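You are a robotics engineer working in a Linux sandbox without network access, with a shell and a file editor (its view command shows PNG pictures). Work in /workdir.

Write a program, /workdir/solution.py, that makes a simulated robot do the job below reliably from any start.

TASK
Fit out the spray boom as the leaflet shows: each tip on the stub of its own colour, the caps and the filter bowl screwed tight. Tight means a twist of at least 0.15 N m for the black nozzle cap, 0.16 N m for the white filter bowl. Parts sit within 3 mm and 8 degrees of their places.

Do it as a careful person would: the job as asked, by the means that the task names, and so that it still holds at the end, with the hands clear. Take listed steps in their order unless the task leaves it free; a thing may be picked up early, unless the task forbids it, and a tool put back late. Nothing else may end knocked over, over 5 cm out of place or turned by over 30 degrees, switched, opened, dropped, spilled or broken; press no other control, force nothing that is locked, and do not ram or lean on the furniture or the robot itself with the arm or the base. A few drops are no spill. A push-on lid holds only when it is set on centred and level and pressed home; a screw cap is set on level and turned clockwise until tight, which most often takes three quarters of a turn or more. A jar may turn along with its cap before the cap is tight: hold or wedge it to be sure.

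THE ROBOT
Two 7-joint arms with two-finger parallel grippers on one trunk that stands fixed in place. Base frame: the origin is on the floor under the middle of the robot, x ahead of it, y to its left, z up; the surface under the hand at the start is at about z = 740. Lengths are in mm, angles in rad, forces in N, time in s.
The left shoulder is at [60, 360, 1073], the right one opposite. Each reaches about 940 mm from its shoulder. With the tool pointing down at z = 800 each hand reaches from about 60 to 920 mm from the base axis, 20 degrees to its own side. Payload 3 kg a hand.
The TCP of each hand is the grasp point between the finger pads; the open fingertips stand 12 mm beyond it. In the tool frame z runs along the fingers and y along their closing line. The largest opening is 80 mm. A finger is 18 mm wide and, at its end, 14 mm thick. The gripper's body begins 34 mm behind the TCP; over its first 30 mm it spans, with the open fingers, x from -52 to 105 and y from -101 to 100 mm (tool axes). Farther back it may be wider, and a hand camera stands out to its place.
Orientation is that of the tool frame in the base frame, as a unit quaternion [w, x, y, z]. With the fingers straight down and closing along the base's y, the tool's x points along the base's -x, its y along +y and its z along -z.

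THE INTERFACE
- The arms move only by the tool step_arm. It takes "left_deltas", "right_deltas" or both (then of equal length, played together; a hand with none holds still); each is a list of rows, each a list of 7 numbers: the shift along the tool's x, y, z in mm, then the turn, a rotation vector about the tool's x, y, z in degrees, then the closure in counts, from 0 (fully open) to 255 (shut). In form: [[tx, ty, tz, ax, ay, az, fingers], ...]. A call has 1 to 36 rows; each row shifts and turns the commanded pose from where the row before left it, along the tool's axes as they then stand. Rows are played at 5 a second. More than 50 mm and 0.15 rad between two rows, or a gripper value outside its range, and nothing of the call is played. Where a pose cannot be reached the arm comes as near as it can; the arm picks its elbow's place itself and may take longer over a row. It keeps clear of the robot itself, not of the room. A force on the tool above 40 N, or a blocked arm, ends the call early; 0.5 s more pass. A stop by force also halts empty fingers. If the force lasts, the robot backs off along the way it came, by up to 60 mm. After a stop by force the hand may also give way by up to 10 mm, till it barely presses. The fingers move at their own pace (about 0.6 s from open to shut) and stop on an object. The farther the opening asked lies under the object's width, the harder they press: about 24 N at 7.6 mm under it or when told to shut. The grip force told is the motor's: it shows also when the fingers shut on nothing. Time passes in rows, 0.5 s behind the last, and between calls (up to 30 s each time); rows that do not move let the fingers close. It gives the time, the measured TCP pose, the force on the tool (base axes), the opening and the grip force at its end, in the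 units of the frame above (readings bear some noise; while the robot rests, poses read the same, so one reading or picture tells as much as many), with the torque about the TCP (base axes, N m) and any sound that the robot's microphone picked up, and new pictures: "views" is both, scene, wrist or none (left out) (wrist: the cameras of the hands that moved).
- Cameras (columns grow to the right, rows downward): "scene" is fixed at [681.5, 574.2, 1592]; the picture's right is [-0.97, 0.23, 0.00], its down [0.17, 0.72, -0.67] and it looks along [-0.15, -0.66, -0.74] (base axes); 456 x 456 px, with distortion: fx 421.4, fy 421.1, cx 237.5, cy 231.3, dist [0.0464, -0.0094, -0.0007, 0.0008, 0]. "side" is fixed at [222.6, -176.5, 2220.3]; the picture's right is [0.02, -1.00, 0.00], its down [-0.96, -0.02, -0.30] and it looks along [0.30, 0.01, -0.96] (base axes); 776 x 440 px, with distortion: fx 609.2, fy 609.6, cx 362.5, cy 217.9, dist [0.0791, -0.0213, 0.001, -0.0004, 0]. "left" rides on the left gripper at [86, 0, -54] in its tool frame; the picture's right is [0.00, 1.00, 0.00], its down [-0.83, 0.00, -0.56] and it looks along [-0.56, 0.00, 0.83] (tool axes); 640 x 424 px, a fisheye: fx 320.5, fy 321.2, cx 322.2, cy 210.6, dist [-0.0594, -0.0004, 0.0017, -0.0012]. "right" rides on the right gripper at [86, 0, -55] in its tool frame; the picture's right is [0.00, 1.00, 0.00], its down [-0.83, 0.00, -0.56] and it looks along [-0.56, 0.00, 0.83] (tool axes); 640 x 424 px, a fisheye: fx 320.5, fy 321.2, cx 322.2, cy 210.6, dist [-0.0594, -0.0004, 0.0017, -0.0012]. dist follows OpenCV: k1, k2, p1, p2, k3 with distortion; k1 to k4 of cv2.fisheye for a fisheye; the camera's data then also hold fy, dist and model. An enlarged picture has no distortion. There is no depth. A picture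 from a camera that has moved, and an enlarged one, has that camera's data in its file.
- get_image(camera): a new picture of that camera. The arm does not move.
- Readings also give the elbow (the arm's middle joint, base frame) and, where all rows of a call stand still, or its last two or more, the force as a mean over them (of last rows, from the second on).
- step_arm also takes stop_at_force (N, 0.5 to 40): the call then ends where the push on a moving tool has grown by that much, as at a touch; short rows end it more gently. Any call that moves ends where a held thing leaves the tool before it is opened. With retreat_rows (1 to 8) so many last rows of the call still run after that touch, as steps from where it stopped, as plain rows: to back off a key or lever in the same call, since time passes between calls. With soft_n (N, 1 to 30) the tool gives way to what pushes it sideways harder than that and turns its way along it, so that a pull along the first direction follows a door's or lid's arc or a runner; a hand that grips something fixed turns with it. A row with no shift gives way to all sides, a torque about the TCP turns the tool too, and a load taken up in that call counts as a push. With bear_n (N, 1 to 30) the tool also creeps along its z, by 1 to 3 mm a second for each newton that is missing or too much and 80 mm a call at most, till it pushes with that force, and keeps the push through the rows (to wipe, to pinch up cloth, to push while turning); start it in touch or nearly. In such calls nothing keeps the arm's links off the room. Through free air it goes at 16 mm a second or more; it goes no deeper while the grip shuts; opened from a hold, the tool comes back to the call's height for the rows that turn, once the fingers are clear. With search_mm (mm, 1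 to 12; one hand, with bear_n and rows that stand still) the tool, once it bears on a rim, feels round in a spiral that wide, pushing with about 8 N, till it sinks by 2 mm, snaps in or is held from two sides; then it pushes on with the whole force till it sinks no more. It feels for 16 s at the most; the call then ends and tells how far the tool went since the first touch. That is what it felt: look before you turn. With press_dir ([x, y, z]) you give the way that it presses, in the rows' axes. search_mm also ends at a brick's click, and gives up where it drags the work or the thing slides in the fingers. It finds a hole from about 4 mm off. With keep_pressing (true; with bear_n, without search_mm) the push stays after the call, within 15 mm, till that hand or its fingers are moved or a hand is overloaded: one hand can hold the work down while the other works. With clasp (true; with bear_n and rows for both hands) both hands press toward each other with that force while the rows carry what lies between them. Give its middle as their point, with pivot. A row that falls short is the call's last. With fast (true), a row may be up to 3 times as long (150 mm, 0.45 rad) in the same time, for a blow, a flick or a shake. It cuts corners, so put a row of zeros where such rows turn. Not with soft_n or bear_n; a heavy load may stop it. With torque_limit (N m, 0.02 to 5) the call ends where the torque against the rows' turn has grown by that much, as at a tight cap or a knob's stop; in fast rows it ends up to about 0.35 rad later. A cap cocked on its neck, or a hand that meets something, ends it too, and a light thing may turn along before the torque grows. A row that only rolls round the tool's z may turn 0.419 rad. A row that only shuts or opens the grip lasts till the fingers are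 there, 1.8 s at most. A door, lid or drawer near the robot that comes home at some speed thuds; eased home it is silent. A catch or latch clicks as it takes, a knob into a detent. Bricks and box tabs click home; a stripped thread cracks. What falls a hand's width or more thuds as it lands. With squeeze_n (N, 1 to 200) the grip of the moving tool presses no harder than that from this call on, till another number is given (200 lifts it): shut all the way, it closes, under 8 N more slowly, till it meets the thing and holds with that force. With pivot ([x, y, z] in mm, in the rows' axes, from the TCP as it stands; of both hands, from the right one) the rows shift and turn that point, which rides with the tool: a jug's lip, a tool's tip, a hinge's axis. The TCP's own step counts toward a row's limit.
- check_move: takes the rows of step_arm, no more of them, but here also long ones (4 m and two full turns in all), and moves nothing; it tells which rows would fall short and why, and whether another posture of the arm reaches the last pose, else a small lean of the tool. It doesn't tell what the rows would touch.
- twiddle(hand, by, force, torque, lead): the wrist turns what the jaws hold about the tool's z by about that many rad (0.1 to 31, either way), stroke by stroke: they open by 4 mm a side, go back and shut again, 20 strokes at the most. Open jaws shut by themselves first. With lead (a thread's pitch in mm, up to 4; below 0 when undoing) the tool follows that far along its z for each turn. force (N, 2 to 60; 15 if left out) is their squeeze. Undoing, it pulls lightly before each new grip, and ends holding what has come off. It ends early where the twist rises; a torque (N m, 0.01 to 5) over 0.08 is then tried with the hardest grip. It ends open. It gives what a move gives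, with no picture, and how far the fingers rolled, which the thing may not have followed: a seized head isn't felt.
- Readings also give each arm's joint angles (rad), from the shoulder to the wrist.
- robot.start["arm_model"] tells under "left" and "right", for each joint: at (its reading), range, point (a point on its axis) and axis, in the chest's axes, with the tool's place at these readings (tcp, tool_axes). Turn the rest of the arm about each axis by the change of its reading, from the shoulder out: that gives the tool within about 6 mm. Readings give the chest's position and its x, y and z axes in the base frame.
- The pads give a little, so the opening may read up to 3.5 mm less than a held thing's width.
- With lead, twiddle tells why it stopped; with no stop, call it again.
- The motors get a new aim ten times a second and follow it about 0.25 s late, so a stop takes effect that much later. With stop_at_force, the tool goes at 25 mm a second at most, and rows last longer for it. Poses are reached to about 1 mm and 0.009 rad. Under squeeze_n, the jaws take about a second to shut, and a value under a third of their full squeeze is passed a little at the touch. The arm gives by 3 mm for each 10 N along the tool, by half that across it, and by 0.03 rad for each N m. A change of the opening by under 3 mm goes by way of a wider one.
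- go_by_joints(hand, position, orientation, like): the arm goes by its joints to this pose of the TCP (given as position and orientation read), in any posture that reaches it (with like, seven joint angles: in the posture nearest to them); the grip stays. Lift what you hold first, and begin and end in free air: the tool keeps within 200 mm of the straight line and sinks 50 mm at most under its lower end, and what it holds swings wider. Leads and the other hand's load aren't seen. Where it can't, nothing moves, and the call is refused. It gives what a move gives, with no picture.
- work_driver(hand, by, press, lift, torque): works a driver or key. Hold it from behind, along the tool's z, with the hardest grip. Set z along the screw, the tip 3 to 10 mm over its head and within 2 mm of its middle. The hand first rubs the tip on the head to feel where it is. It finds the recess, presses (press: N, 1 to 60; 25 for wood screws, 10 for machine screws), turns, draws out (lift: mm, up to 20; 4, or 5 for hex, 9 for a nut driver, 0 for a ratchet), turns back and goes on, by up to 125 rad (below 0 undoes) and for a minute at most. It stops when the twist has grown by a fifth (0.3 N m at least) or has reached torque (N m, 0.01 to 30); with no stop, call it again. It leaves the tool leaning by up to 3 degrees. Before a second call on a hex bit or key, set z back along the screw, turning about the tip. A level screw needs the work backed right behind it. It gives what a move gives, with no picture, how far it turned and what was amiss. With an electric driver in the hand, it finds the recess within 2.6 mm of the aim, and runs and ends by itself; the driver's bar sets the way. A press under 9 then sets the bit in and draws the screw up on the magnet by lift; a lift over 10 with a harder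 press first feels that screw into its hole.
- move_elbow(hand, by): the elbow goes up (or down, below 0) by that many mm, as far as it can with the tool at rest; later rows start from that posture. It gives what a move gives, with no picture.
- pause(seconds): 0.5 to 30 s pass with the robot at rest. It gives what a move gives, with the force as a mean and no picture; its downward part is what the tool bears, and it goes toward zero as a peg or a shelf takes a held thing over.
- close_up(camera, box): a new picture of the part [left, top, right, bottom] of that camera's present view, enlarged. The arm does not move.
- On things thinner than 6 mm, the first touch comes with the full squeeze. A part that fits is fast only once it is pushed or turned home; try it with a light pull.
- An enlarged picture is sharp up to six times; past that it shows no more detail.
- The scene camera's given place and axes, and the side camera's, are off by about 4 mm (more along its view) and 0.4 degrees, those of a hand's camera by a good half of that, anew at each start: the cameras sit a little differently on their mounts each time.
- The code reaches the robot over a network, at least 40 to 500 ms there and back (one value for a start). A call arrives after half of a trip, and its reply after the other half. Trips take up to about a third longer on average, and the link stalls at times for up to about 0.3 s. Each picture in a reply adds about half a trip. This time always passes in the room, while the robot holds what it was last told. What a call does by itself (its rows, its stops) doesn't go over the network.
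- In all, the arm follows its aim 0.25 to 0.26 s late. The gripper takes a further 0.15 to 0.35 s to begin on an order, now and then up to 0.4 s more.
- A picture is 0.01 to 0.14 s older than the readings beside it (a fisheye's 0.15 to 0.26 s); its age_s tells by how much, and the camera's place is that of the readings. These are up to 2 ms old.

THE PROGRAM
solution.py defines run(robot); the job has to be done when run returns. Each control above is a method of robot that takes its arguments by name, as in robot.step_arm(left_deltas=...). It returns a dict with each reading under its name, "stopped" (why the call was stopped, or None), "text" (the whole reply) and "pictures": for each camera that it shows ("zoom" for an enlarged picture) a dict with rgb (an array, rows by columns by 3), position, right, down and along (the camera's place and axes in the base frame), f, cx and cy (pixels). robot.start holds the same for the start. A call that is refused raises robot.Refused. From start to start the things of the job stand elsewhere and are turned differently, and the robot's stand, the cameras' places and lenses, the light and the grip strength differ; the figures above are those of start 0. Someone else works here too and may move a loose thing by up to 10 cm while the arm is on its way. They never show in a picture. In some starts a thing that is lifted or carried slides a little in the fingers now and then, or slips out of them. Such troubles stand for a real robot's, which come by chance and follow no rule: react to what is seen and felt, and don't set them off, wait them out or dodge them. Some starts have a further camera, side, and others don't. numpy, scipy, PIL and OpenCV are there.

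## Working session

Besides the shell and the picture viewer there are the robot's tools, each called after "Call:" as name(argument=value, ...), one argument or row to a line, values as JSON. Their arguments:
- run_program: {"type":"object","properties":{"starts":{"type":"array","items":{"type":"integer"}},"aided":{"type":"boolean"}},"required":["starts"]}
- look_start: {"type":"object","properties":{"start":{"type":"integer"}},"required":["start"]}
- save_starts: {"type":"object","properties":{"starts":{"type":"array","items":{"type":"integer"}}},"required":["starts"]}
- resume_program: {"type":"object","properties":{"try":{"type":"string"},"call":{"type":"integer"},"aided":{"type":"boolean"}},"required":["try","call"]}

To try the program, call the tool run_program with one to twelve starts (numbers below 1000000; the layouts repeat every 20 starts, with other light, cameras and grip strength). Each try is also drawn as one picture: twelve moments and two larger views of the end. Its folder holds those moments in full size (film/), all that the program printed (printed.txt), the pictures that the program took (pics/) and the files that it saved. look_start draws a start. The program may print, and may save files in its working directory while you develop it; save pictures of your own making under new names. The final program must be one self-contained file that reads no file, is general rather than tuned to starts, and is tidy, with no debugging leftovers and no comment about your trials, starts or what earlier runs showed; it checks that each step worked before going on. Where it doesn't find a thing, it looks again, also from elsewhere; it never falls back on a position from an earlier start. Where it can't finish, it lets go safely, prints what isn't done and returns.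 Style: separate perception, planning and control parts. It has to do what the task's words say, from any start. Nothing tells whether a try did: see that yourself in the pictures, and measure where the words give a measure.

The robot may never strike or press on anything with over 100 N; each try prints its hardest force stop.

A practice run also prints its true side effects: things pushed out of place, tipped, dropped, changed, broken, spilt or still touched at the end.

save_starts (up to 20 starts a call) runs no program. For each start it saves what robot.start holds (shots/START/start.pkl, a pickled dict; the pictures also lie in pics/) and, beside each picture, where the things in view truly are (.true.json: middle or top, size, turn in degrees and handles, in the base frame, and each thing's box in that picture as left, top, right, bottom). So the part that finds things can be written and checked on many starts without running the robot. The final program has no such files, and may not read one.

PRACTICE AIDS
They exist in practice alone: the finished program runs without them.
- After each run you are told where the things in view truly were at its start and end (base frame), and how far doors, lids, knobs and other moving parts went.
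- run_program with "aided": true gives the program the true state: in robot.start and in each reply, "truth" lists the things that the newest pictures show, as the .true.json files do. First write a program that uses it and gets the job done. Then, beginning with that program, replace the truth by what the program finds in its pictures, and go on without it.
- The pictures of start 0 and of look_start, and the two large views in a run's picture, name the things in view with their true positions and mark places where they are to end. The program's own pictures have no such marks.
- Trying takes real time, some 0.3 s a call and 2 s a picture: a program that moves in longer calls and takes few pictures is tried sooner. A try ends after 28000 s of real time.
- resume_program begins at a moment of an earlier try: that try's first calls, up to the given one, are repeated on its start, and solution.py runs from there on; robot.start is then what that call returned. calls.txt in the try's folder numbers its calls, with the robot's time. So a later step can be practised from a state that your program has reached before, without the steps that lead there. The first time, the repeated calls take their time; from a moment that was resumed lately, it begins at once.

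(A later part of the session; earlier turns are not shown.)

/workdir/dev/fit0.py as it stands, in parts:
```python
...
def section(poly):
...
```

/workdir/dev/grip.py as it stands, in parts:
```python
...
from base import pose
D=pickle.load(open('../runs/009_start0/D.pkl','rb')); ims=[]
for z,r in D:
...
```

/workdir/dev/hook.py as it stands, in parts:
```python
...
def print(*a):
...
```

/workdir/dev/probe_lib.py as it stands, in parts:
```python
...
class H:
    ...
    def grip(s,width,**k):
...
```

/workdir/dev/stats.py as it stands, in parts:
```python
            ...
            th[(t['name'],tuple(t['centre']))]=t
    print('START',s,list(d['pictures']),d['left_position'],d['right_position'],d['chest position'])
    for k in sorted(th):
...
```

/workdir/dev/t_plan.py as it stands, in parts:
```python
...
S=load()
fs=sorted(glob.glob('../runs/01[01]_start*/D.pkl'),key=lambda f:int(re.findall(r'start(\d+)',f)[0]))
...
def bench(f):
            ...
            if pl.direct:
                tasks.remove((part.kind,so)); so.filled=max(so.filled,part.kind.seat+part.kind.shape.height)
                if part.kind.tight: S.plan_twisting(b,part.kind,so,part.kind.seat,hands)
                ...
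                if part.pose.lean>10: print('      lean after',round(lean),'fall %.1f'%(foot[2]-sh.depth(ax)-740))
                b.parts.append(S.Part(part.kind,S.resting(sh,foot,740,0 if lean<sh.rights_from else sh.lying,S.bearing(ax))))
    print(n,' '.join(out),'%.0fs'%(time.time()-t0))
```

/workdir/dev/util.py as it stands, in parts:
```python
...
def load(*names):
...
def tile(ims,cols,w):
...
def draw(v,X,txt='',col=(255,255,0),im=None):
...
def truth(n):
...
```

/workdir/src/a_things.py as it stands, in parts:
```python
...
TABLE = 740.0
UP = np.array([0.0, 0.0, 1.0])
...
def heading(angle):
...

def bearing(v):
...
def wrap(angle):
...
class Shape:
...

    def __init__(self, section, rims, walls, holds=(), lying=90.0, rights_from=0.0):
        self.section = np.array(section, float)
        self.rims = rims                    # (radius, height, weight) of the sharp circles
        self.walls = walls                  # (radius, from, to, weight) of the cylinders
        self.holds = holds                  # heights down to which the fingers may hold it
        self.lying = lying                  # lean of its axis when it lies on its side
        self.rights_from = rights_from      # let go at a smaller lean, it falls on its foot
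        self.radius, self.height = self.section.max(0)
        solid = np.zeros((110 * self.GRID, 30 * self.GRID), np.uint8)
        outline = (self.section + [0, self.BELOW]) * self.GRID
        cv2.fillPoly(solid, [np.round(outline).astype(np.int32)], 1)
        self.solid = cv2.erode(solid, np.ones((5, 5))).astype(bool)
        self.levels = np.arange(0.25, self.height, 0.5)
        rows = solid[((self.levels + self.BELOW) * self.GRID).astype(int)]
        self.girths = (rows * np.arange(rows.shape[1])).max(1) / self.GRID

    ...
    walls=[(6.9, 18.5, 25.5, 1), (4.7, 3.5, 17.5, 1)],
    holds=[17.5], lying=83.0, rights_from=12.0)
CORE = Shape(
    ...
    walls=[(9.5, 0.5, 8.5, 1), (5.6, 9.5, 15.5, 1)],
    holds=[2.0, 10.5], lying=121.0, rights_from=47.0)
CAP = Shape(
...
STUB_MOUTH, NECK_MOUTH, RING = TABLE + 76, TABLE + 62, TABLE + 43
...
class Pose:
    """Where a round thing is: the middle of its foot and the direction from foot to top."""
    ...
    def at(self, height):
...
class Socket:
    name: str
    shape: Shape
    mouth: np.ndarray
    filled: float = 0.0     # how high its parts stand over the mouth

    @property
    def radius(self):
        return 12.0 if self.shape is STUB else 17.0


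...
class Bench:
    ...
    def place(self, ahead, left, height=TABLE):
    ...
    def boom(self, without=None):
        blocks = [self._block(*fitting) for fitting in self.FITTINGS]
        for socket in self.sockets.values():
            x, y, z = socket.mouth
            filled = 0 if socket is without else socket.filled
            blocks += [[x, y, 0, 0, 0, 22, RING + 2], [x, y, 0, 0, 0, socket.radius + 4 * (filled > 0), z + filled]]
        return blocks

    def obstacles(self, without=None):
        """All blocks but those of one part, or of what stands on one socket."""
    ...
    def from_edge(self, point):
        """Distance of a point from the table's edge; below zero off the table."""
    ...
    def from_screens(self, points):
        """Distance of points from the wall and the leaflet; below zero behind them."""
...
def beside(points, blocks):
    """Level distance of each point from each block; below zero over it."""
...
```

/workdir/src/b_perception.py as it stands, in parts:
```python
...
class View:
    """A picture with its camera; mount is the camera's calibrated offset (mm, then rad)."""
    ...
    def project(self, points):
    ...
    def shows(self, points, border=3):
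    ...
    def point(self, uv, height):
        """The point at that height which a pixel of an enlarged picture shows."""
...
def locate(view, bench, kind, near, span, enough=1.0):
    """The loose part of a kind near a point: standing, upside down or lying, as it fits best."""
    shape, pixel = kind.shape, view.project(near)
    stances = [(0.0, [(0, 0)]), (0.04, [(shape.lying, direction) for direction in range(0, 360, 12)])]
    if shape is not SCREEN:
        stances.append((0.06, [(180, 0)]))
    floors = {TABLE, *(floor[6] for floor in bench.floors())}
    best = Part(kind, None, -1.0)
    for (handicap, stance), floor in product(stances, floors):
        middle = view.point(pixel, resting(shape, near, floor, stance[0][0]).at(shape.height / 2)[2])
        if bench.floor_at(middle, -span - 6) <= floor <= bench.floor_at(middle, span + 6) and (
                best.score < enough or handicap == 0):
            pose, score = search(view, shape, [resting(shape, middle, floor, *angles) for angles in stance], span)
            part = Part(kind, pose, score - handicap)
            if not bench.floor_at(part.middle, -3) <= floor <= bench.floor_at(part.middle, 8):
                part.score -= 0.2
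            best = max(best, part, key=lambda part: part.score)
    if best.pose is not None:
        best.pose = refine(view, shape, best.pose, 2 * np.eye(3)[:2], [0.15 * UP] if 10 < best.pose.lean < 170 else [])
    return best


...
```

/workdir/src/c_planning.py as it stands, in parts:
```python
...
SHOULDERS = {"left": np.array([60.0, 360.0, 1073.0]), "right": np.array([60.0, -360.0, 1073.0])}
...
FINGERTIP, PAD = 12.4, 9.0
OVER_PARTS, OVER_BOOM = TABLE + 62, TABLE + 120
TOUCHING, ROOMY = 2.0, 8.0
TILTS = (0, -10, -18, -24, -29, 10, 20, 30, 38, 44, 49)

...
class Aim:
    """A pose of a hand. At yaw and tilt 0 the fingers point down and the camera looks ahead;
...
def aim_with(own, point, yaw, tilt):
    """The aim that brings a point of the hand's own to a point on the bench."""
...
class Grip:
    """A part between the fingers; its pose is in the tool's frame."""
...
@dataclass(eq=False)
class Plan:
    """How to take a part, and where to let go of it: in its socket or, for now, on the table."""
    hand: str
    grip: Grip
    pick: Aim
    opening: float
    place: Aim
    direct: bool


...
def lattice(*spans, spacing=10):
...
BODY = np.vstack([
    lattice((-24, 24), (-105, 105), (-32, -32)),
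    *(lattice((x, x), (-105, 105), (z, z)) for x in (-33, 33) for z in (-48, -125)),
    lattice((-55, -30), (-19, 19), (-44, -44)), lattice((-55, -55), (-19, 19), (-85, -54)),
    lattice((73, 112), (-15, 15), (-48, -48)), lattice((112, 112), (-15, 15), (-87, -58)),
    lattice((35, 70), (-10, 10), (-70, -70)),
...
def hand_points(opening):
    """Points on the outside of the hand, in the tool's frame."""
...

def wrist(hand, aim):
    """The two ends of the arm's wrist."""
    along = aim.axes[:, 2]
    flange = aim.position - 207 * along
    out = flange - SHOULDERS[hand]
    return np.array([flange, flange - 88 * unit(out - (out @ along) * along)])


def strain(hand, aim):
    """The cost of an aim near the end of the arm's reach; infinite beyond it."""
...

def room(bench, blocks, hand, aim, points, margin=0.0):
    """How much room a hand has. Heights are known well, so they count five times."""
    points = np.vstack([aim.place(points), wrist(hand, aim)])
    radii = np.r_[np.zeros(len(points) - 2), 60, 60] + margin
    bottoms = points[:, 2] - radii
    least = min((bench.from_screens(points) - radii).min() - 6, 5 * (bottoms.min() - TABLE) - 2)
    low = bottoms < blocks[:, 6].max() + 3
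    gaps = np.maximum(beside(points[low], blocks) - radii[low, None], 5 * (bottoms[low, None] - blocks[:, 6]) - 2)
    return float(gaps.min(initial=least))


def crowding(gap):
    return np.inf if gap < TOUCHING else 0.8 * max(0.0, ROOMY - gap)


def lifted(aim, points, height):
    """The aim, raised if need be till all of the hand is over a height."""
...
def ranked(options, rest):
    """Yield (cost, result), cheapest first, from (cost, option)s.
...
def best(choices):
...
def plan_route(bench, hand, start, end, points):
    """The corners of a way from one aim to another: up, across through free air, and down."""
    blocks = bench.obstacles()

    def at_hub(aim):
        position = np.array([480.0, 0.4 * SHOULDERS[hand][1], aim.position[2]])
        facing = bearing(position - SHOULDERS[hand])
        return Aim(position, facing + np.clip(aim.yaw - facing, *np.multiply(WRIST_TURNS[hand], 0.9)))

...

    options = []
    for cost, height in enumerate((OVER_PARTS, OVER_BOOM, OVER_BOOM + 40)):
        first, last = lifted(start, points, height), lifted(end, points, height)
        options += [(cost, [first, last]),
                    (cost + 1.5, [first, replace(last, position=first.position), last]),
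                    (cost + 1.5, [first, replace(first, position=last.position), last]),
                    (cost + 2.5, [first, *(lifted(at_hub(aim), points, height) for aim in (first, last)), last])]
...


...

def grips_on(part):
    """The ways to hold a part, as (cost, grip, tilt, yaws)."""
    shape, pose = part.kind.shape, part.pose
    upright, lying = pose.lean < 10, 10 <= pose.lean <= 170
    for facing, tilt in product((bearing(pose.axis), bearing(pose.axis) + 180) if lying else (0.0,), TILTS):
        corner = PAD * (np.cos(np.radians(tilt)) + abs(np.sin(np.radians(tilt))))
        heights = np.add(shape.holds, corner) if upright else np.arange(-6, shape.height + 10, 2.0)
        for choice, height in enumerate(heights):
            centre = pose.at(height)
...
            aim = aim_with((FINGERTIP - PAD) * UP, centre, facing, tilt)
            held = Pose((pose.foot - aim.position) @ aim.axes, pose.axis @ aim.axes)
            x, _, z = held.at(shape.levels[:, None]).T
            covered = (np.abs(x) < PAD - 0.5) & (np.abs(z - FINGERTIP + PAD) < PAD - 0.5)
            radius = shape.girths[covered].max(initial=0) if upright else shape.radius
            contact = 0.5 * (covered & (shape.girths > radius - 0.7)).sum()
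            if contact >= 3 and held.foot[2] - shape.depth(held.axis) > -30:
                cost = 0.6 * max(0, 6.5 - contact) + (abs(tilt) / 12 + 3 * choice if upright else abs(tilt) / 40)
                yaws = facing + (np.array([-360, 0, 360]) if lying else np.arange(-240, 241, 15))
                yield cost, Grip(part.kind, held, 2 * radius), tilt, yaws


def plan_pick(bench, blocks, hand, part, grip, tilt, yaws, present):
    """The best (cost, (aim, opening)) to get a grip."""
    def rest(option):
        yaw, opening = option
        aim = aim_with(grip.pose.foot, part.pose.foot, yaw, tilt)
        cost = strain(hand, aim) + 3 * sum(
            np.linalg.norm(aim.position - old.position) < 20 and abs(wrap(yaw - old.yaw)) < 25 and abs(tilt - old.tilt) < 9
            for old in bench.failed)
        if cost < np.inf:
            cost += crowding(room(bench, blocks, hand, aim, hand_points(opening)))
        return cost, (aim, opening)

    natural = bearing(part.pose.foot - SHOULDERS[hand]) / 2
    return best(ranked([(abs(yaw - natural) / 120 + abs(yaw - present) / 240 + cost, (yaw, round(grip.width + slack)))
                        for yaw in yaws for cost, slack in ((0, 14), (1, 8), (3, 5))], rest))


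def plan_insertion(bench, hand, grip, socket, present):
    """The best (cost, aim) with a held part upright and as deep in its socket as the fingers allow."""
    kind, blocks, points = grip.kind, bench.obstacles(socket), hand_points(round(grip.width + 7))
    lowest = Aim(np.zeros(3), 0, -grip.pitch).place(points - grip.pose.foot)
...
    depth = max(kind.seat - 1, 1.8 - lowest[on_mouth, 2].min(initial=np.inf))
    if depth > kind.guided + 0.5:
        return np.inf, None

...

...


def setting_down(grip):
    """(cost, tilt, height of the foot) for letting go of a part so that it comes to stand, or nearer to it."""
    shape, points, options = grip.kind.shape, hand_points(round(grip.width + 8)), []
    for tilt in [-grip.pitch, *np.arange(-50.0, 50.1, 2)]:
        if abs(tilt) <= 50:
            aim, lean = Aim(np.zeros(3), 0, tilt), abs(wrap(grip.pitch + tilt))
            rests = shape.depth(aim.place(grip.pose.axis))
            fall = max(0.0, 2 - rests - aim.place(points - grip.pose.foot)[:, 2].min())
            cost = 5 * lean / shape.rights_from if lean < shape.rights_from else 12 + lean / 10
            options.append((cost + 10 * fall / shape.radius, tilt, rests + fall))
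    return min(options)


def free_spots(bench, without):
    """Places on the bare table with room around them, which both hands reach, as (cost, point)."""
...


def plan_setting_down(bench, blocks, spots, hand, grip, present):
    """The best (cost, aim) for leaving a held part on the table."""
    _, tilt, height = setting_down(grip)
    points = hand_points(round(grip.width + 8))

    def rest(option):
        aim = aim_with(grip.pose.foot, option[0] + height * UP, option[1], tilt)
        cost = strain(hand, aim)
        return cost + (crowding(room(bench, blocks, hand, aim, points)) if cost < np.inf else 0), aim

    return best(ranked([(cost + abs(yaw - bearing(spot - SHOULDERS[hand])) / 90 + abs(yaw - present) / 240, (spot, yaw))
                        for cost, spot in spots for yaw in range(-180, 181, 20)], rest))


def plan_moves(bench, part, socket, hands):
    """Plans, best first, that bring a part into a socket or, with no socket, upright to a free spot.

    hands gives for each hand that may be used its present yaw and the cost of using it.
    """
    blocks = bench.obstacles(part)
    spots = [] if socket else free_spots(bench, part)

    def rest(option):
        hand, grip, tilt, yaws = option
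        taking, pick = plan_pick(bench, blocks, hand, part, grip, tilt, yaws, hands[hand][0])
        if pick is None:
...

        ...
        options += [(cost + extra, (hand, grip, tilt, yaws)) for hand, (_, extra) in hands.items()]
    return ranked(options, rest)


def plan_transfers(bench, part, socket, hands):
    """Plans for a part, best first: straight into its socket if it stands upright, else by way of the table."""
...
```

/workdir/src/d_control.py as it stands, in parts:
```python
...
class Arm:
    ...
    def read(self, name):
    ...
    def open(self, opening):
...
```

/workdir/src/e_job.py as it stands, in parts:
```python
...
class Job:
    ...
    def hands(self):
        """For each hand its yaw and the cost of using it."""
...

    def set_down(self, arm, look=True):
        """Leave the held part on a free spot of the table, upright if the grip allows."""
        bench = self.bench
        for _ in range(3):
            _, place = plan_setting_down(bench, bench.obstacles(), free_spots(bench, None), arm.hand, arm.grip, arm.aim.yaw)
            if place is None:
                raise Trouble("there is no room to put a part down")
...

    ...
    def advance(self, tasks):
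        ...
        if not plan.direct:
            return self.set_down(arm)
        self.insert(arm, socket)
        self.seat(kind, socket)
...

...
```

```bash
cd /workdir/src; python3 - <<'E'
s=open('a_things.py').read()
s=s.replace("holds=(), lying=90.0,","holds=(), lying=(90.0,),").replace("# lean of its axis when it lies on its side","# leans of its axis when it lies on its side")
s=s.replace("lying=83.0","lying=(83.0,)").replace("lying=121.0","lying=(121.0, 90.0)")
open('a_things.py','w').write(s)
s=open('b_perception.py').read()
s=s.replace("(0.04, [(shape.lying, direction) for direction in range(0, 360, 12)])]","*((0.04, list(product([lean], range(0, 360, 12)))) for lean in shape.lying)]")
open('b_perception.py','w').write(s)
s=open('c_planning.py').read()
s=s.replace("TILTS = (0, -10, -18, -24, -29, 10, 20, 30, 38, 44, 49)","TILTS = (0, -10, -18, -24, -29, -33, 10, 20, 30, 38, 44, 49, 53)")
s=s.replace('''def wrist(hand, aim):''','''def heights_at(tilts, points):
    """How far points of the hand are over the TCP, at each of some tilts."""
    return np.outer(np.sin(np.radians(tilts)), points[:, 0]) - np.outer(np.cos(np.radians(tilts)), points[:, 2])


def wrist(hand, aim):''')
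a=s.index('def grips_on'); b=s.index('def plan_pick')
s=s[:a]+'''def grips_on(part):
    """The ways to hold a part, as (cost, grip, tilt, yaws)."""
    shape, pose = part.kind.shape, part.pose
    upright, lying = pose.lean < 10, 10 <= pose.lean <= 170
    for facing, tilt in product((bearing(pose.axis), bearing(pose.axis) + 180) if lying else (0.0,), TILTS):
        corner = PAD * (np.cos(np.radians(tilt)) + abs(np.sin(np.radians(tilt))))
        yaws = facing + (np.array([-360, 0, 360]) if lying else np.arange(-240, 241, 15))
        if upright:
            centres = [(abs(tilt) / 12 + 3 * choice + abs(aside) / 2, pose.at(hold + corner) + aside * heading(facing))
                       for choice, hold in enumerate(shape.holds) for aside in (0, -4, 4)]
        else:
            centres = [(abs(tilt) / 40, pose.at(height)) for height in np.arange(-6, shape.height + 10, 2.0)]
        for cost, centre in centres:
            centre[2] = max(centre[2], part.floor + 2 + corner)
            aim = lifted(aim_with((FINGERTIP - PAD) * UP, centre, facing, tilt), BODY, TABLE + 2)
            held = Pose((pose.foot - aim.position) @ aim.axes, pose.axis @ aim.axes)
            x, _, z = held.at(shape.levels[:, None]).T
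            covered = (np.abs(x) < PAD - 0.5) & (np.abs(z - FINGERTIP + PAD) < PAD - 0.5)
            radius = shape.girths[covered].max(initial=0) if upright else shape.radius
            contact = 0.5 * (covered & (shape.girths > radius - 0.7)).sum()
            if contact >= 3.5 and held.foot[2] - shape.depth(held.axis) > -30:
                yield cost + 0.6 * max(0, 6.5 - contact), Grip(part.kind, held, 2 * radius), tilt, yaws


'''+s[b:]
a=s.index('def setting_down'); b=s.index('def free_spots')
s=s[:a]+'''def setting_down(grip):
    """(cost, tilt, height of the foot) for letting go of a part so that it comes to stand, or nearer to it."""
    shape, tilts = grip.kind.shape, np.r_[np.clip(-grip.pitch, -54, 54), np.arange(-54.0, 54.1, 1.5)]
    leans = np.abs(wrap(grip.pitch + tilts))
    rests = heights_at(leans, shape.section[:, [0, 0, 1]]).max(1)
    falls = np.maximum(0, 2 - rests - heights_at(tilts, hand_points(0) - grip.pose.foot).min(1))
    costs = np.where(leans < shape.rights_from, 7 * leans / shape.rights_from, 14 + leans / 10) + 6 * falls / shape.radius
    k = costs.argmin()
    return costs[k], tilts[k], rests[k] + falls[k]


'''+s[b:]
a=s.index('def plan_setting_down'); b=s.index('def plan_moves')
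s=s[:a]+'''def plan_setting_down(bench, blocks, spots, hand, grip, present):
    """The best (cost, aim) for leaving a held part on the table.

    A part that may come to lie gets room for the tilted hand that is to stand it up.
    """
    _, tilt, height = setting_down(grip)
    points, lean = hand_points(round(grip.width + 8)), wrap(grip.pitch + tilt)

    def rest(option):
        spot, yaw = option
        aim = aim_with(grip.pose.foot, spot + height * UP, yaw, tilt)
        cost = strain(hand, aim)
        if cost < np.inf:
            cost += crowding(room(bench, blocks, hand, aim, points))
        if cost < np.inf and abs(lean) > grip.kind.shape.rights_from:
            later = [Aim(spot + 30 * UP, yaw + 180 * (lean < 0) + turn, 45) for turn in (-360, 0, 360)]
            cost += min(10, crowding(room(bench, blocks, hand, later[0], points, margin=15))
                        + min(strain(other, aim) for other in SHOULDERS for aim in later))
        return cost, aim

    return best(ranked([(cost + abs(yaw - bearing(spot - SHOULDERS[hand])) / 120 + abs(yaw - present) / 240, (spot, yaw))
                        for cost, spot in spots for yaw in range(-220, 221, 20)], rest))


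'''+s[b:]
s=s.replace('''    lowest = Aim(np.zeros(3), 0, -grip.pitch).place(points - grip.pose.foot)
    on_mouth = np.hypot(lowest[:, 0], np.abs(lowest[:, 1]) - 3.5) < socket.radius + 1
    depth = max(kind.seat - 1, 1.8 - lowest[on_mouth, 2].min(initial=np.inf))
''','''    from_foot = Aim(np.zeros(3), 0, -grip.pitch).place(hand_points(round(grip.width)) - grip.pose.foot)
    on_mouth = np.hypot(from_foot[:, 0], from_foot[:, 1]) < socket.radius + 1
    depth = max(kind.seat - 1, 1.8 - from_foot[on_mouth, 2].min(initial=np.inf))
''')
s=s.replace('''    return ranked(options, rest)


def plan_transfers''','''    return ranked(options, rest)


def plan_transfers''')
open('c_planning.py','w').write(s)
E
cd ../dev; sed -i 's/else sh.lying,/else sh.lying[0],/' t_plan.py; timeout 560 python3 t_plan.py 7 15 17 13
```

```text
(no output)
```

```bash
cd /workdir/dev; timeout 100 python3 -u -X faulthandler - <<'E' 2>&1 | tail -30
import faulthandler; faulthandler.dump_traceback_later(60,exit=True)
import sys; sys.argv=['x','7']
exec(open('t_plan.py').read())
E
```

```text
   blue tip 0 blue right direct [ 666 -437  763] y0 t-33 op 25 w 11 gap 8.0 -> [ 653 -226  838] y0 t-33 look 0.0 route 3
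   red tip 121 red right RELAY [ 677 -518  757] y-35 t-24 op 33 w 19 gap 8.0 -> [543   0 761] y120 t54 look 0.0 route 3
      lean after 43 fall 0.2
   cap 0 yellow right direct [ 881 -457  763] y0 t-29 op 45 w 31 gap 19.7 -> [652  18 832] y15 t-29 look 1.9 route 3
7 l0 l0 r0 l-10 l0 l0 l0 l-24 r0 r0 r-33 r-24R r0 r0 r0 r0 r-29 r-10 l10 34s
```

```bash
cd /workdir/dev; for n in 15 17; do (timeout 130 python3 -u - <<E 2>&1 | tail -22
import faulthandler; faulthandler.dump_traceback_later(100,exit=True)
import sys; sys.argv=['x','$n']
exec(open('t_plan.py').read())
E
) > /tmp/o$n & done; wait; cat /tmp/o15 /tmp/o17
```

```text
   yellow tip 121 yellow right RELAY [686  69 759] y157 t0 op 27 w 19 gap 8.0 -> [485 -86 756] y40 t-14 look 0.0 route 3
      lean after 108 fall 0.0
Timeout (0:01:40)!
Thread 0x00007effb812b780 (most recent call first):
  File "sol", line 26 in unit
  File "sol", line 857 in wrist
  File "sol", line 872 in room
  File "sol", line 1075 in rest
  File "sol", line 910 in ranked
  File "sol", line 916 in best
  File "sol", line 1079 in plan_setting_down
  File "sol", line 1099 in rest
  File "sol", line 910 in ranked
  File "sol", line 1112 in <genexpr>
  File "sol", line 1113 in <genexpr>
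  File "<string>", line 28 in <module>
  File "<stdin>", line 3 in <module>
   NO PLAN yellow tip [ 572.34 -171.64  756.65] 0.0
Timeout (0:01:40)!
Thread 0x00007f6752f0d780 (most recent call first):
  File "sol", line 26 in unit
  File "sol", line ??? in bearing
  <invalid frame>
```

```bash
cd /workdir/dev; cat > t17.py <<'E'
import sys; sys.argv=['x','17']
from t_plan import *
n,b=bench(fs[0]); part=[p for p in b.parts if p.kind.name=='yellow tip'][0]; blocks=b.obstacles(part)
print(part.middle,part.floor,[ (k,s.mouth.round(1)) for k,s in b.sockets.items()]); print([(t['name'],t['centre']) for t in truth(17) if 'tip' in t['name']])
res=[]; t=time.time(); N=0
for cost,grip,tilt,yaws in S.grips_on(part):
    for yaw in range(-90,240,15):
        aim=S.aim_with(grip.pose.foot,part.pose.foot,yaw,tilt); pts=S.hand_points(round(grip.width+5)); N+=1
        P=aim.place(pts); G=np.maximum(S.beside(P,blocks),5*(P[:,2:]-blocks[:,6])-2); i,j=np.unravel_index(G.argmin(),G.shape)
        res.append((G.min(),yaw,tilt,grip.width,cost,pts[i],blocks[j].round()))
print((time.time()-t)/N*1000,'ms')
for r in sorted(res,key=lambda r:-r[0])[:12]: print(r)
E
python3 t17.py | sed 's/np.float64//g'
```

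```text
[ 572.34 -171.64  756.65] 748.0 [('green', array([601.9, 101.7, 816. ])), ('yellow', array([602. ,  16.5, 816. ])), ('red', array([ 597.1, -136.5,  816. ])), ('blue', array([ 596.6, -223. ,  816. ])), ('filter', array([599.4, -60.3, 802. ]))]
[('green nozzle tip', [564.0, -562.0, 748.0]), ('yellow nozzle tip', [575.0, -173.0, 756.0]), ('red nozzle tip', [483.0, -499.0, 748.0]), ('blue nozzle tip', [724.0, -457.0, 748.0])]
1.7274641523174212 ms
((-0.7400453388009591), 0, -10, (11.2), (7.333333333333334), array([-24.,  35., -32.]), array([ 597., -136.,    0.,    0.,    0.,   12.,  816.]))
((-0.7400453388009591), 180, 10, (11.2), (7.333333333333334), array([ 24., -35., -32.]), array([ 597., -136.,    0.,    0.,    0.,   12.,  816.]))
((-3.197342588987734), 0, -18, (11.2), (6.0), array([-9. , 22. , 12.4]), array([ 597., -136.,    0.,    0.,    0.,   22.,  785.]))
((-3.241774850254062), 0, -10, (19.0), (4.033333333333333), array([ -3. , -19. ,  12.4]), array([ 571., -190.,   -1.,    0.,    0.,    5.,  753.]))
((-3.241774850254062), 180, 10, (19.0), (4.033333333333333), array([ 3. , 19. , 12.4]), array([ 571., -190.,   -1.,    0.,    0.,    5.,  753.]))
((-3.33569937176814), 180, 20, (11.2), (6.166666666666667), array([  9. , -22. ,  12.4]), array([ 597., -136.,    0.,    0.,    0.,   22.,  785.]))
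((-3.451875382758594), 165, 30, (11.2), (7.0), array([  9., -26.,  -6.]), array([ 597., -136.,    0.,    0.,    0.,   22.,  785.]))
((-3.4607246815708983), -15, -33, (11.2), (7.25), array([-9. , 22. , 12.4]), array([ 597., -136.,    0.,    0.,    0.,   22.,  785.]))
((-3.4796254772210595), 165, 53, (11.2), (8.616666666666667), array([  9. , -22. ,  12.4]), array([ 597., -136.,    0.,    0.,    0.,   22.,  785.]))
((-3.4830366148570704), 165, 38, (11.2), (7.366666666666666), array([  9. , -22. ,  12.4]), array([ 597., -136.,    0.,    0.,    0.,   22.,  785.]))
((-3.4903922812370034), 165, 49, (11.2), (7.9833333333333325), array([  9. , -22. ,  12.4]), array([ 597., -136.,    0.,    0.,    0.,   22.,  785.]))
((-3.493667831103309), 165, 44, (11.2), (7.266666666666666), array([  9. , -22. ,  12.4]), array([ 597., -136.,    0.,    0.,    0.,   22.,  785.]))
```

```bash
cd /workdir/dev; python3 - <<'E'
import sys; sys.argv=['x','17']
from t_plan import *
ims=[]
for h,z in pickle.load(open(fs[0],'rb')):
    v=S.View(z); P=np.array([572,-172,757.])
    if v.shows(P[None],40)[0]:
        u=v.project(P).astype(int); ims.append(cv2.resize(cv2.getRectSubPix(z['rgb'],(260,260),(int(u[0]),int(u[1])))[...,::-1],(650,650),interpolation=cv2.INTER_CUBIC))
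cv2.imwrite('m.png',tile(ims,2,650))
E
```

```text
(no output)
```

View /workdir/dev/m.png

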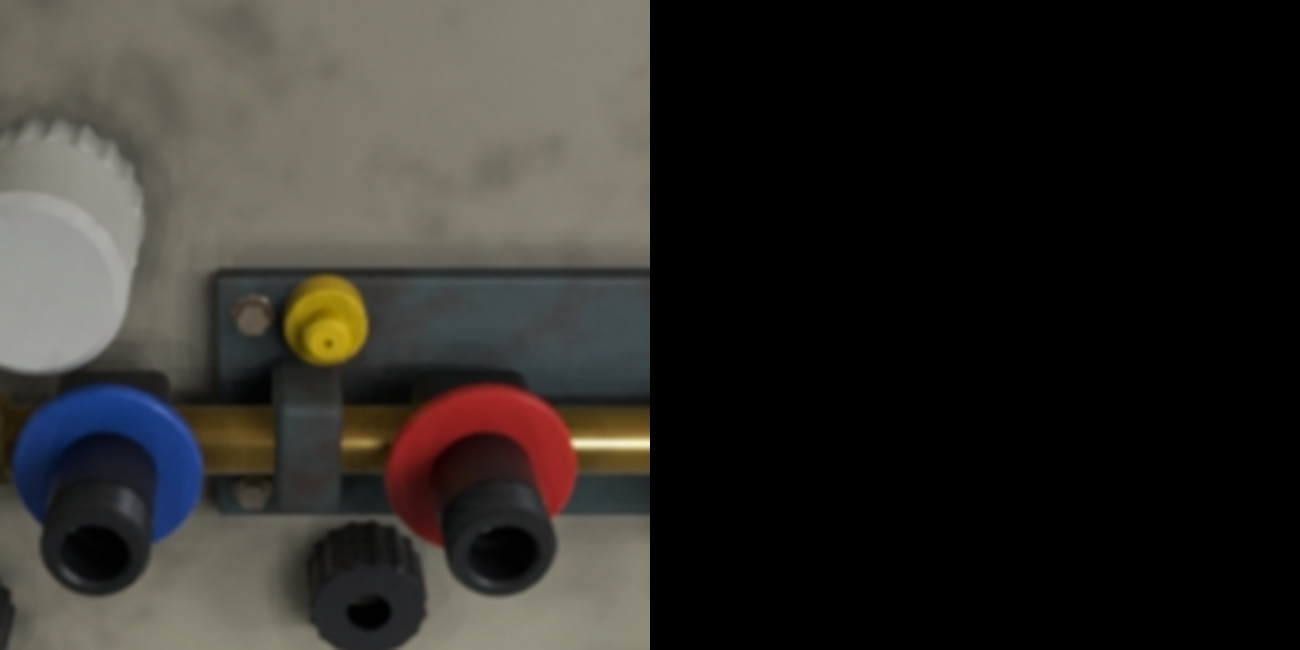

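```bash
cd /workdir/src; python3 - <<'E'
s=open('c_planning.py').read()
s=s.replace("TOUCHING, ROOMY = 2.0, 8.0","TOUCHING, ROOMY = 0.8, 8.0")
s=s.replace('''    low = bottoms < blocks[:, 6].max() + 3
    gaps = np.maximum(beside(points[low], blocks) - radii[low, None], 5 * (bottoms[low, None] - blocks[:, 6]) - 2)
''','''    blocks = blocks[beside(aim.position[None], blocks)[0] < 130 + 3 * abs(aim.tilt)]
    low = bottoms < blocks[:, 6].max(initial=0) + 3
    gaps = np.maximum(beside(points[low], blocks) - radii[low, None], 5 * (bottoms[low, None] - blocks[:, 6]) - 2)
''')
s=s.replace("return np.inf if gap < TOUCHING else 0.8 * max(0.0, ROOMY - gap)","return np.inf if gap < TOUCHING else 0.5 * max(0.0, ROOMY - gap) + 2 * max(0.0, 4 - gap)")
s=s.replace("lattice((-24, 24), (-105, 105), (-32, -32))","lattice((-23, 23), (-105, 105), (-33, -33))")
s=s.replace("for aside in (0, -4, 4)]","for aside in (0, -4, 4, -6.5, 6.5)]")
s=s.replace('''        for cost, centre in centres:
            centre[2]''','''        grips = []
        for cost, centre in centres:
            centre[2]''')
s=s.replace('''                yield cost + 0.6 * max(0, 6.5 - contact), Grip(part.kind, held, 2 * radius), tilt, yaws
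''','''                grip = Grip(part.kind, held, 2 * radius)
                grips.append((cost + 0.6 * max(0, 6.5 - contact) + (0 if upright else setting_down(grip)[0]), grip))
        for cost, grip in grips if upright else sorted(grips, key=lambda option: option[0])[:3]:
            yield cost, grip, tilt, yaws
''')
s=s.replace('''    options = []
    for cost, grip, tilt, yaws in grips_on(part):
        cost += 0 if socket else setting_down(grip)[0]
        options += [(cost + extra, (hand, grip, tilt, yaws)) for hand, (_, extra) in hands.items()]
    return ranked(options, rest)
''','''    return ranked([(cost + extra, (hand, grip, tilt, yaws))
                   for cost, grip, tilt, yaws in grips_on(part) for hand, (_, extra) in hands.items()], rest)
''')
a=s.index('def plan_pick'); b=s.index('def plan_insertion')
s=s[:a]+'''def plan_pick(bench, blocks, hand, part, grip, tilt, yaws, present):
    """The best (cost, (aim, opening)) to get a grip."""
    def rest(yaw):
        aim = aim_with(grip.pose.foot, part.pose.foot, yaw, tilt)
        cost, openings = strain(hand, aim), []
        for extra, slack in ((2.5, 4), (1, 8), (0, 14)):
            opening = round(grip.width + slack)
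            if cost < np.inf and all(earlier < np.inf for earlier, _ in openings):
                openings.append((extra + crowding(room(bench, blocks, hand, aim, hand_points(opening))), opening))
        tight, opening = min(openings, default=(np.inf, None))
        failures = sum(np.linalg.norm(aim.position - old.position) < 20 and abs(wrap(yaw - old.yaw)) < 25
                       and abs(tilt - old.tilt) < 9 for old in bench.failed)
        return cost + tight + 3 * failures, (aim, opening)

    natural = bearing(part.pose.foot - SHOULDERS[hand]) / 2
    return best(ranked([(abs(yaw - natural) / 120 + abs(yaw - present) / 240, yaw) for yaw in yaws], rest))


'''+s[b:]
s=s.replace('''    def rest(option):
        hand, grip, tilt, yaws = option
        taking, pick''','''    def rest(option):
        hand, grip, tilt, yaws = option
        if socket and not within_reach(hand, socket.mouth + 15 * UP, tilt):
            return np.inf, None
        taking, pick''')
s=s.replace('''def room(bench''','''def within_reach(hand, point, tilt):
    """A quick test, on the generous side, whether a hand with a tilt may get to a point."""
    return np.linalg.norm((point - SHOULDERS[hand])[:2]) < 810 + 3.2 * abs(tilt)


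def room(bench''')
s=s.replace('''        if socket and not within_reach(hand, socket.mouth + 15 * UP, tilt):
''','''        if not all(within_reach(hand, point, tilt) for point in [part.middle] + ([socket.mouth] if socket else [])):
''')
a=s.index('def free_spots'); b=s.index('def plan_setting_down')
s=s[:a]+'''def free_spots(bench, blocks, shared):
    """Places on the bare table with room around them, as (cost, point); shared ones suit both hands."""
    gaps = beside(bench.bare, blocks).min(1)
    inside = np.array([bench.from_edge(point) for point in bench.bare])
    nearer, farther = np.sort([np.linalg.norm((bench.bare - point)[:, :2], axis=1) for point in SHOULDERS.values()], 0)
    costs = np.maximum(0, (70 if shared else 130) - gaps) / 20 + np.maximum(0, 130 - inside) / 25
    costs += np.maximum(0, 150 - bench.from_screens(bench.bare)) / 20 + np.maximum(0, nearer - 600) / 30
    costs += np.maximum(0, farther - 620) / (25 if shared else 150)
    spots = []
    for k in np.argsort(costs):
        if len(spots) < 10 and gaps[k] > 25 and all(np.linalg.norm(bench.bare[k] - spot) > 45 for _, spot in spots):
            spots.append((costs[k] - costs.min(), bench.bare[k]))
    return spots


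'''+s[b:]
s=s.replace("spots = [] if socket else free_spots(bench, part)","spots = [] if socket else free_spots(bench, blocks, shared=part.pose.lean < 10)")
s=s.replace('''class Plan:''','''class Plan:''').replace('''    place: Aim
    direct: bool
''','''    place: Aim
    direct: bool
''')
open('c_planning.py','w').write(s)
s=open('e_job.py').read()
s=s.replace('''        bench = self.bench
        for _ in range(3):
            _, place = plan_setting_down(bench, bench.obstacles(), free_spots(bench, None), arm.hand, arm.grip, arm.aim.yaw)
''','''        bench, blocks = self.bench, self.bench.obstacles()
        spots = free_spots(bench, blocks, shared)
        for _ in range(3):
            _, place = plan_setting_down(bench, blocks, spots, arm.hand, arm.grip, arm.aim.yaw)
''').replace("def set_down(self, arm, look=True):","def set_down(self, arm, shared=False, look=True):").replace("            return self.set_down(arm)\n","            return self.set_down(arm, shared=part.pose.lean < 10)\n")
open('e_job.py','w').write(s)
E
cd ../dev; for n in 15 17; do (timeout 230 python3 -u t_plan.py $n 2>&1 | tail -22) > /tmp/o$n & done; wait; cat /tmp/o15 /tmp/o17; python3 t17.py | sed 's/np.float64//g' | tail -13 | head -6
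```

```text
   yellow tip 121 yellow left RELAY [678  72 757] y-203 t-18 op 27 w 19 gap 3.9 -> [ 470 -127  757] y-60 t-30 look 0.5 route 3
      lean after 109 fall 0.7
   yellow tip 121 yellow left RELAY [ 469 -124  756] y-60 t10 op 33 w 19 gap 8.0 -> [ 471 -127  757] y-60 t-30 look 0.0 route 3
      lean after 81 fall 0.0
   yellow tip 121 yellow left RELAY [ 469 -124  756] y-60 t10 op 33 w 19 gap 8.0 -> [ 471 -127  757] y-60 t-30 look 0.0 route 3
      lean after 81 fall 0.0
   yellow tip 121 yellow left RELAY [ 469 -124  756] y-60 t10 op 33 w 19 gap 8.0 -> [ 471 -127  757] y-60 t-30 look 0.0 route 3
      lean after 81 fall 0.0
   yellow tip 121 yellow left RELAY [ 469 -124  756] y-60 t10 op 33 w 19 gap 8.0 -> [ 471 -127  757] y-60 t-30 look 0.0 route 3
      lean after 81 fall 0.0
   yellow tip 121 yellow left RELAY [ 469 -124  756] y-60 t10 op 33 w 19 gap 8.0 -> [ 471 -127  757] y-60 t-30 look 0.0 route 3
      lean after 81 fall 0.0
   yellow tip 121 yellow left RELAY [ 469 -124  756] y-60 t10 op 33 w 19 gap 8.0 -> [ 471 -127  757] y-60 t-30 look 0.0 route 3
      lean after 81 fall 0.0
   yellow tip 121 yellow left RELAY [ 469 -124  756] y-60 t10 op 33 w 19 gap 8.0 -> [ 471 -127  757] y-60 t-30 look 0.0 route 3
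      lean after 81 fall 0.0
   yellow tip 121 yellow left RELAY [ 469 -124  756] y-60 t10 op 33 w 19 gap 8.0 -> [ 471 -127  757] y-60 t-30 look 0.0 route 3
      lean after 81 fall 0.0
   yellow tip 121 yellow left RELAY [ 469 -124  756] y-60 t10 op 33 w 19 gap 8.0 -> [ 471 -127  757] y-60 t-30 look 0.0 route 3
      lean after 81 fall 0.0
   LOOP
15 l0 l0 l0 l0 l0 l0 l0 l0 l0 r0 l-18R l10R l10R l10R l10R l10R l10R l10R l10R l10R l0 l0 r0 r-10 l0 l0 141s
   NO PLAN yellow tip [ 572.34 -171.64  756.65] 0.0
   cap 0 red right direct [ 654 -158  763] y0 t30 op 45 w 31 gap 15.5 -> [ 599 -136  832] y15 t30 look 1.2 route 3
17 l0 l0 l0 l-10 l0 l0 l0 r0 r0 r0 r0 r0 r0 r0 r30 l0 l-18 45s
1.4295225793665107 ms
((2.643765493146063), 0, -10, (11.2), (8.883333333333333), array([-9. , 22. , 12.4]), array([ 597., -136.,    0.,    0.,    0.,   22.,  785.]))
((2.643765493146063), 180, 10, (11.2), (8.883333333333333), array([  9. , -22. ,  12.4]), array([ 597., -136.,    0.,    0.,    0.,   22.,  785.]))
((0.41827031331413167), 0, -10, (11.2), (7.333333333333334), array([-23.,  35., -33.]), array([ 597., -136.,    0.,    0.,    0.,   12.,  816.]))
((0.41827031331413167), 180, 10, (11.2), (7.333333333333334), array([ 23., -35., -33.]), array([ 597., -136.,    0.,    0.,    0.,   12.,  816.]))
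((-1.658789764044137), 165, 53, (11.2), 7.666666666666667, array([  9. , -22. ,  12.4]), array([ 597., -136.,    0.,    0.,    0.,   22.,  785.]))
```

```bash
cd /workdir/src; python3 - <<'E'
s=open('c_planning.py').read()
s=s.replace("Aim(spot + 30 * UP, yaw + 180 * (lean < 0) + turn, 45)","Aim(spot + 34 * UP, yaw + 180 * (lean < 0) + turn, 50)")
open('c_planning.py','w').write(s)
s=open('a_things.py').read()
s=s.replace("    filled: float = 0.0     # how high its parts stand over the mouth\n","    fitted: set = field(default_factory=set)\n")
s=s.replace('''            filled = 0 if socket is without else socket.filled
            blocks += [[x, y, 0, 0, 0, 22, RING + 2], [x, y, 0, 0, 0, socket.radius + 4 * (filled > 0), z + filled]]''','''            blocks += [[x, y, 0, 0, 0, 22, RING + 1], [x, y, 0, 0, 0, socket.radius, z]]
            blocks += [[x, y, 0, 0, 0, kind.shape.radius, z + kind.seat + kind.shape.height]
                       for kind in socket.fitted if socket is not without]''')
open('a_things.py','w').write(s)
s=open('e_job.py').read()
s=s.replace('''        for _ in range(3):
            socket.filled = max(socket.filled, kind.seat + kind.shape.height)
''','''        socket.fitted.add(kind)
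        for _ in range(3):
''')
open('e_job.py','w').write(s)
E
cd ../dev; sed -i 's/so.filled=max(so.filled,part.kind.seat+part.kind.shape.height)/so.fitted.add(part.kind)/' t_plan.py; for n in 15 17; do (timeout 230 python3 -u t_plan.py $n 2>&1 | tail -12) > /tmp/o$n & done; wait; cat /tmp/o15 /tmp/o17; python3 -m cProfile -s tottime t_plan.py 0 | head -24 | cut -c1-150
```

```text
   yellow tip 121 yellow left RELAY [678  72 757] y-203 t-18 op 27 w 19 gap 3.9 -> [ 430 -167  757] y-60 t-30 look 0.5 route 3
      lean after 109 fall 0.7
   yellow tip 121 yellow right RELAY [ 430 -166  759] y-60 t53 op 33 w 19 gap 8.0 -> [ 642 -383  758] y0 t-30 look 0.4 route 3
      lean after 38 fall 0.0
   green tip 121 green right RELAY [ 602 -259  757] y-25 t44 op 33 w 19 gap 8.0 -> [ 647 -363  760] y0 t-32 look 0.0 route 3
      lean after 46 fall 0.0
15 l0 l0 l0 l0 l0 l0 l0 l0 l0 r0 l-18R r53R r0 r44R r0 r0 r0 r0 r-10 l0 l0 8s
   NO PLAN yellow tip [ 572.34 -171.64  756.65] 0.0
   cap 0 red right direct [ 654 -158  763] y0 t30 op 45 w 31 gap 15.5 -> [ 599 -136  832] y15 t30 look 0.0 route 3
17 l0 l0 l0 l-10 l0 l0 l0 r0 r0 r0 r0 r0 r0 r0 r30 l0 l-10 41s
   yellow tip 0 yellow right direct [585 -37 763] y15 t-33 op 25 w 11 gap 8.0 -> [645 -32 838] y15 t-33 look 0.0 route 3
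   green tip 0 green right direct [ 601 -283  763] y15 t-33 op 25 w 11 gap 8.0 -> [645  55 838] y15 t-33 look 0.0 route 3
0 l0 l0 r0 r0 l0 l0 l-10 r-18 r0 r0 r-33 r-33 r0 r0 r20 r-18 r-10 r0 23s
         5800124 function calls (5773197 primitive calls) in 24.776 seconds

   Ordered by: internal time

   ncalls  tottime  percall  cumtime  percall filename:lineno(function)
    13968    3.537    0.000    3.537    0.000 sol:296(beside)
    59752    1.915    0.000    4.648    0.000 sol:777(axes)
   165965    1.796    0.000    2.085    0.000 sol:29(heading)
     6963    1.266    0.000    9.641    0.001 sol:876(room)
     7752    0.970    0.000    5.323    0.001 sol:982(grips_on)
    42598    0.873    0.000    3.824    0.000 sol:783(place)
     6981    0.771    0.000    3.247    0.000 sol:275(from_screens)
    59752    0.752    0.000    1.028    0.000 _shape_base_impl.py:628(column_stack)
   106168    0.716    0.000    0.716    0.000 {method 'reduce' of 'numpy.ufunc' objects}
    21650    0.649    0.000    0.874    0.000 _index_tricks_impl.py:344(__getitem__)
   440054    0.644    0.000    0.644    0.000 {built-in method numpy.array}
    21635    0.599    0.000    2.642    0.000 sol:853(wrist)
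    73313    0.554    0.000    0.554    0.000 sol:33(bearing)
    42707    0.460    0.000    0.867    0.000 _linalg.py:2623(norm)
     6999    0.399    0.000    1.180    0.000 numeric.py:1556(cross)
    24555    0.358    0.000    0.706    0.000 sol:67(depth)
```

```bash
cd /workdir/dev; cat > grip2.py <<'E'
from util import *
from scipy.spatial.transform import Rotation as Rot
S=load()
D=pickle.load(open('../runs/009_start0/D.pkl','rb')); ims=[]
for z,r in D:
    v=S.View(z,np.array([1.9,-.8,1.8,-.0045,-.006,.003])); p=np.array(r['left_position']); q=r['left_orientation']; R=Rot.from_quat([*q[1:],q[0]]).as_matrix()
    e=R.T@(v.eye-p); im=v.rgb[...,::-1].copy(); im=np.clip(im.astype(float)**.7*5.2,0,255).astype(np.uint8)
    P=S.hand_points(round(r['left_opening'])); ax=np.argmax(abs(e))
    P=P[P[:,ax]*np.sign(e[ax])>=(-20 if ax!=2 else -999)]
    draw(v,p+P@R.T,'',im=im,col=(0,0,255)); im=im[::-1,::-1].copy(); cv2.putText(im,str(e.round()),(5,20),0,.6,(0,255,255)); ims.append(im)
print(len(ims)); cv2.imwrite('m.png',tile(ims[:8],4,480))
E
python3 grip2.py
```

```text
7
```

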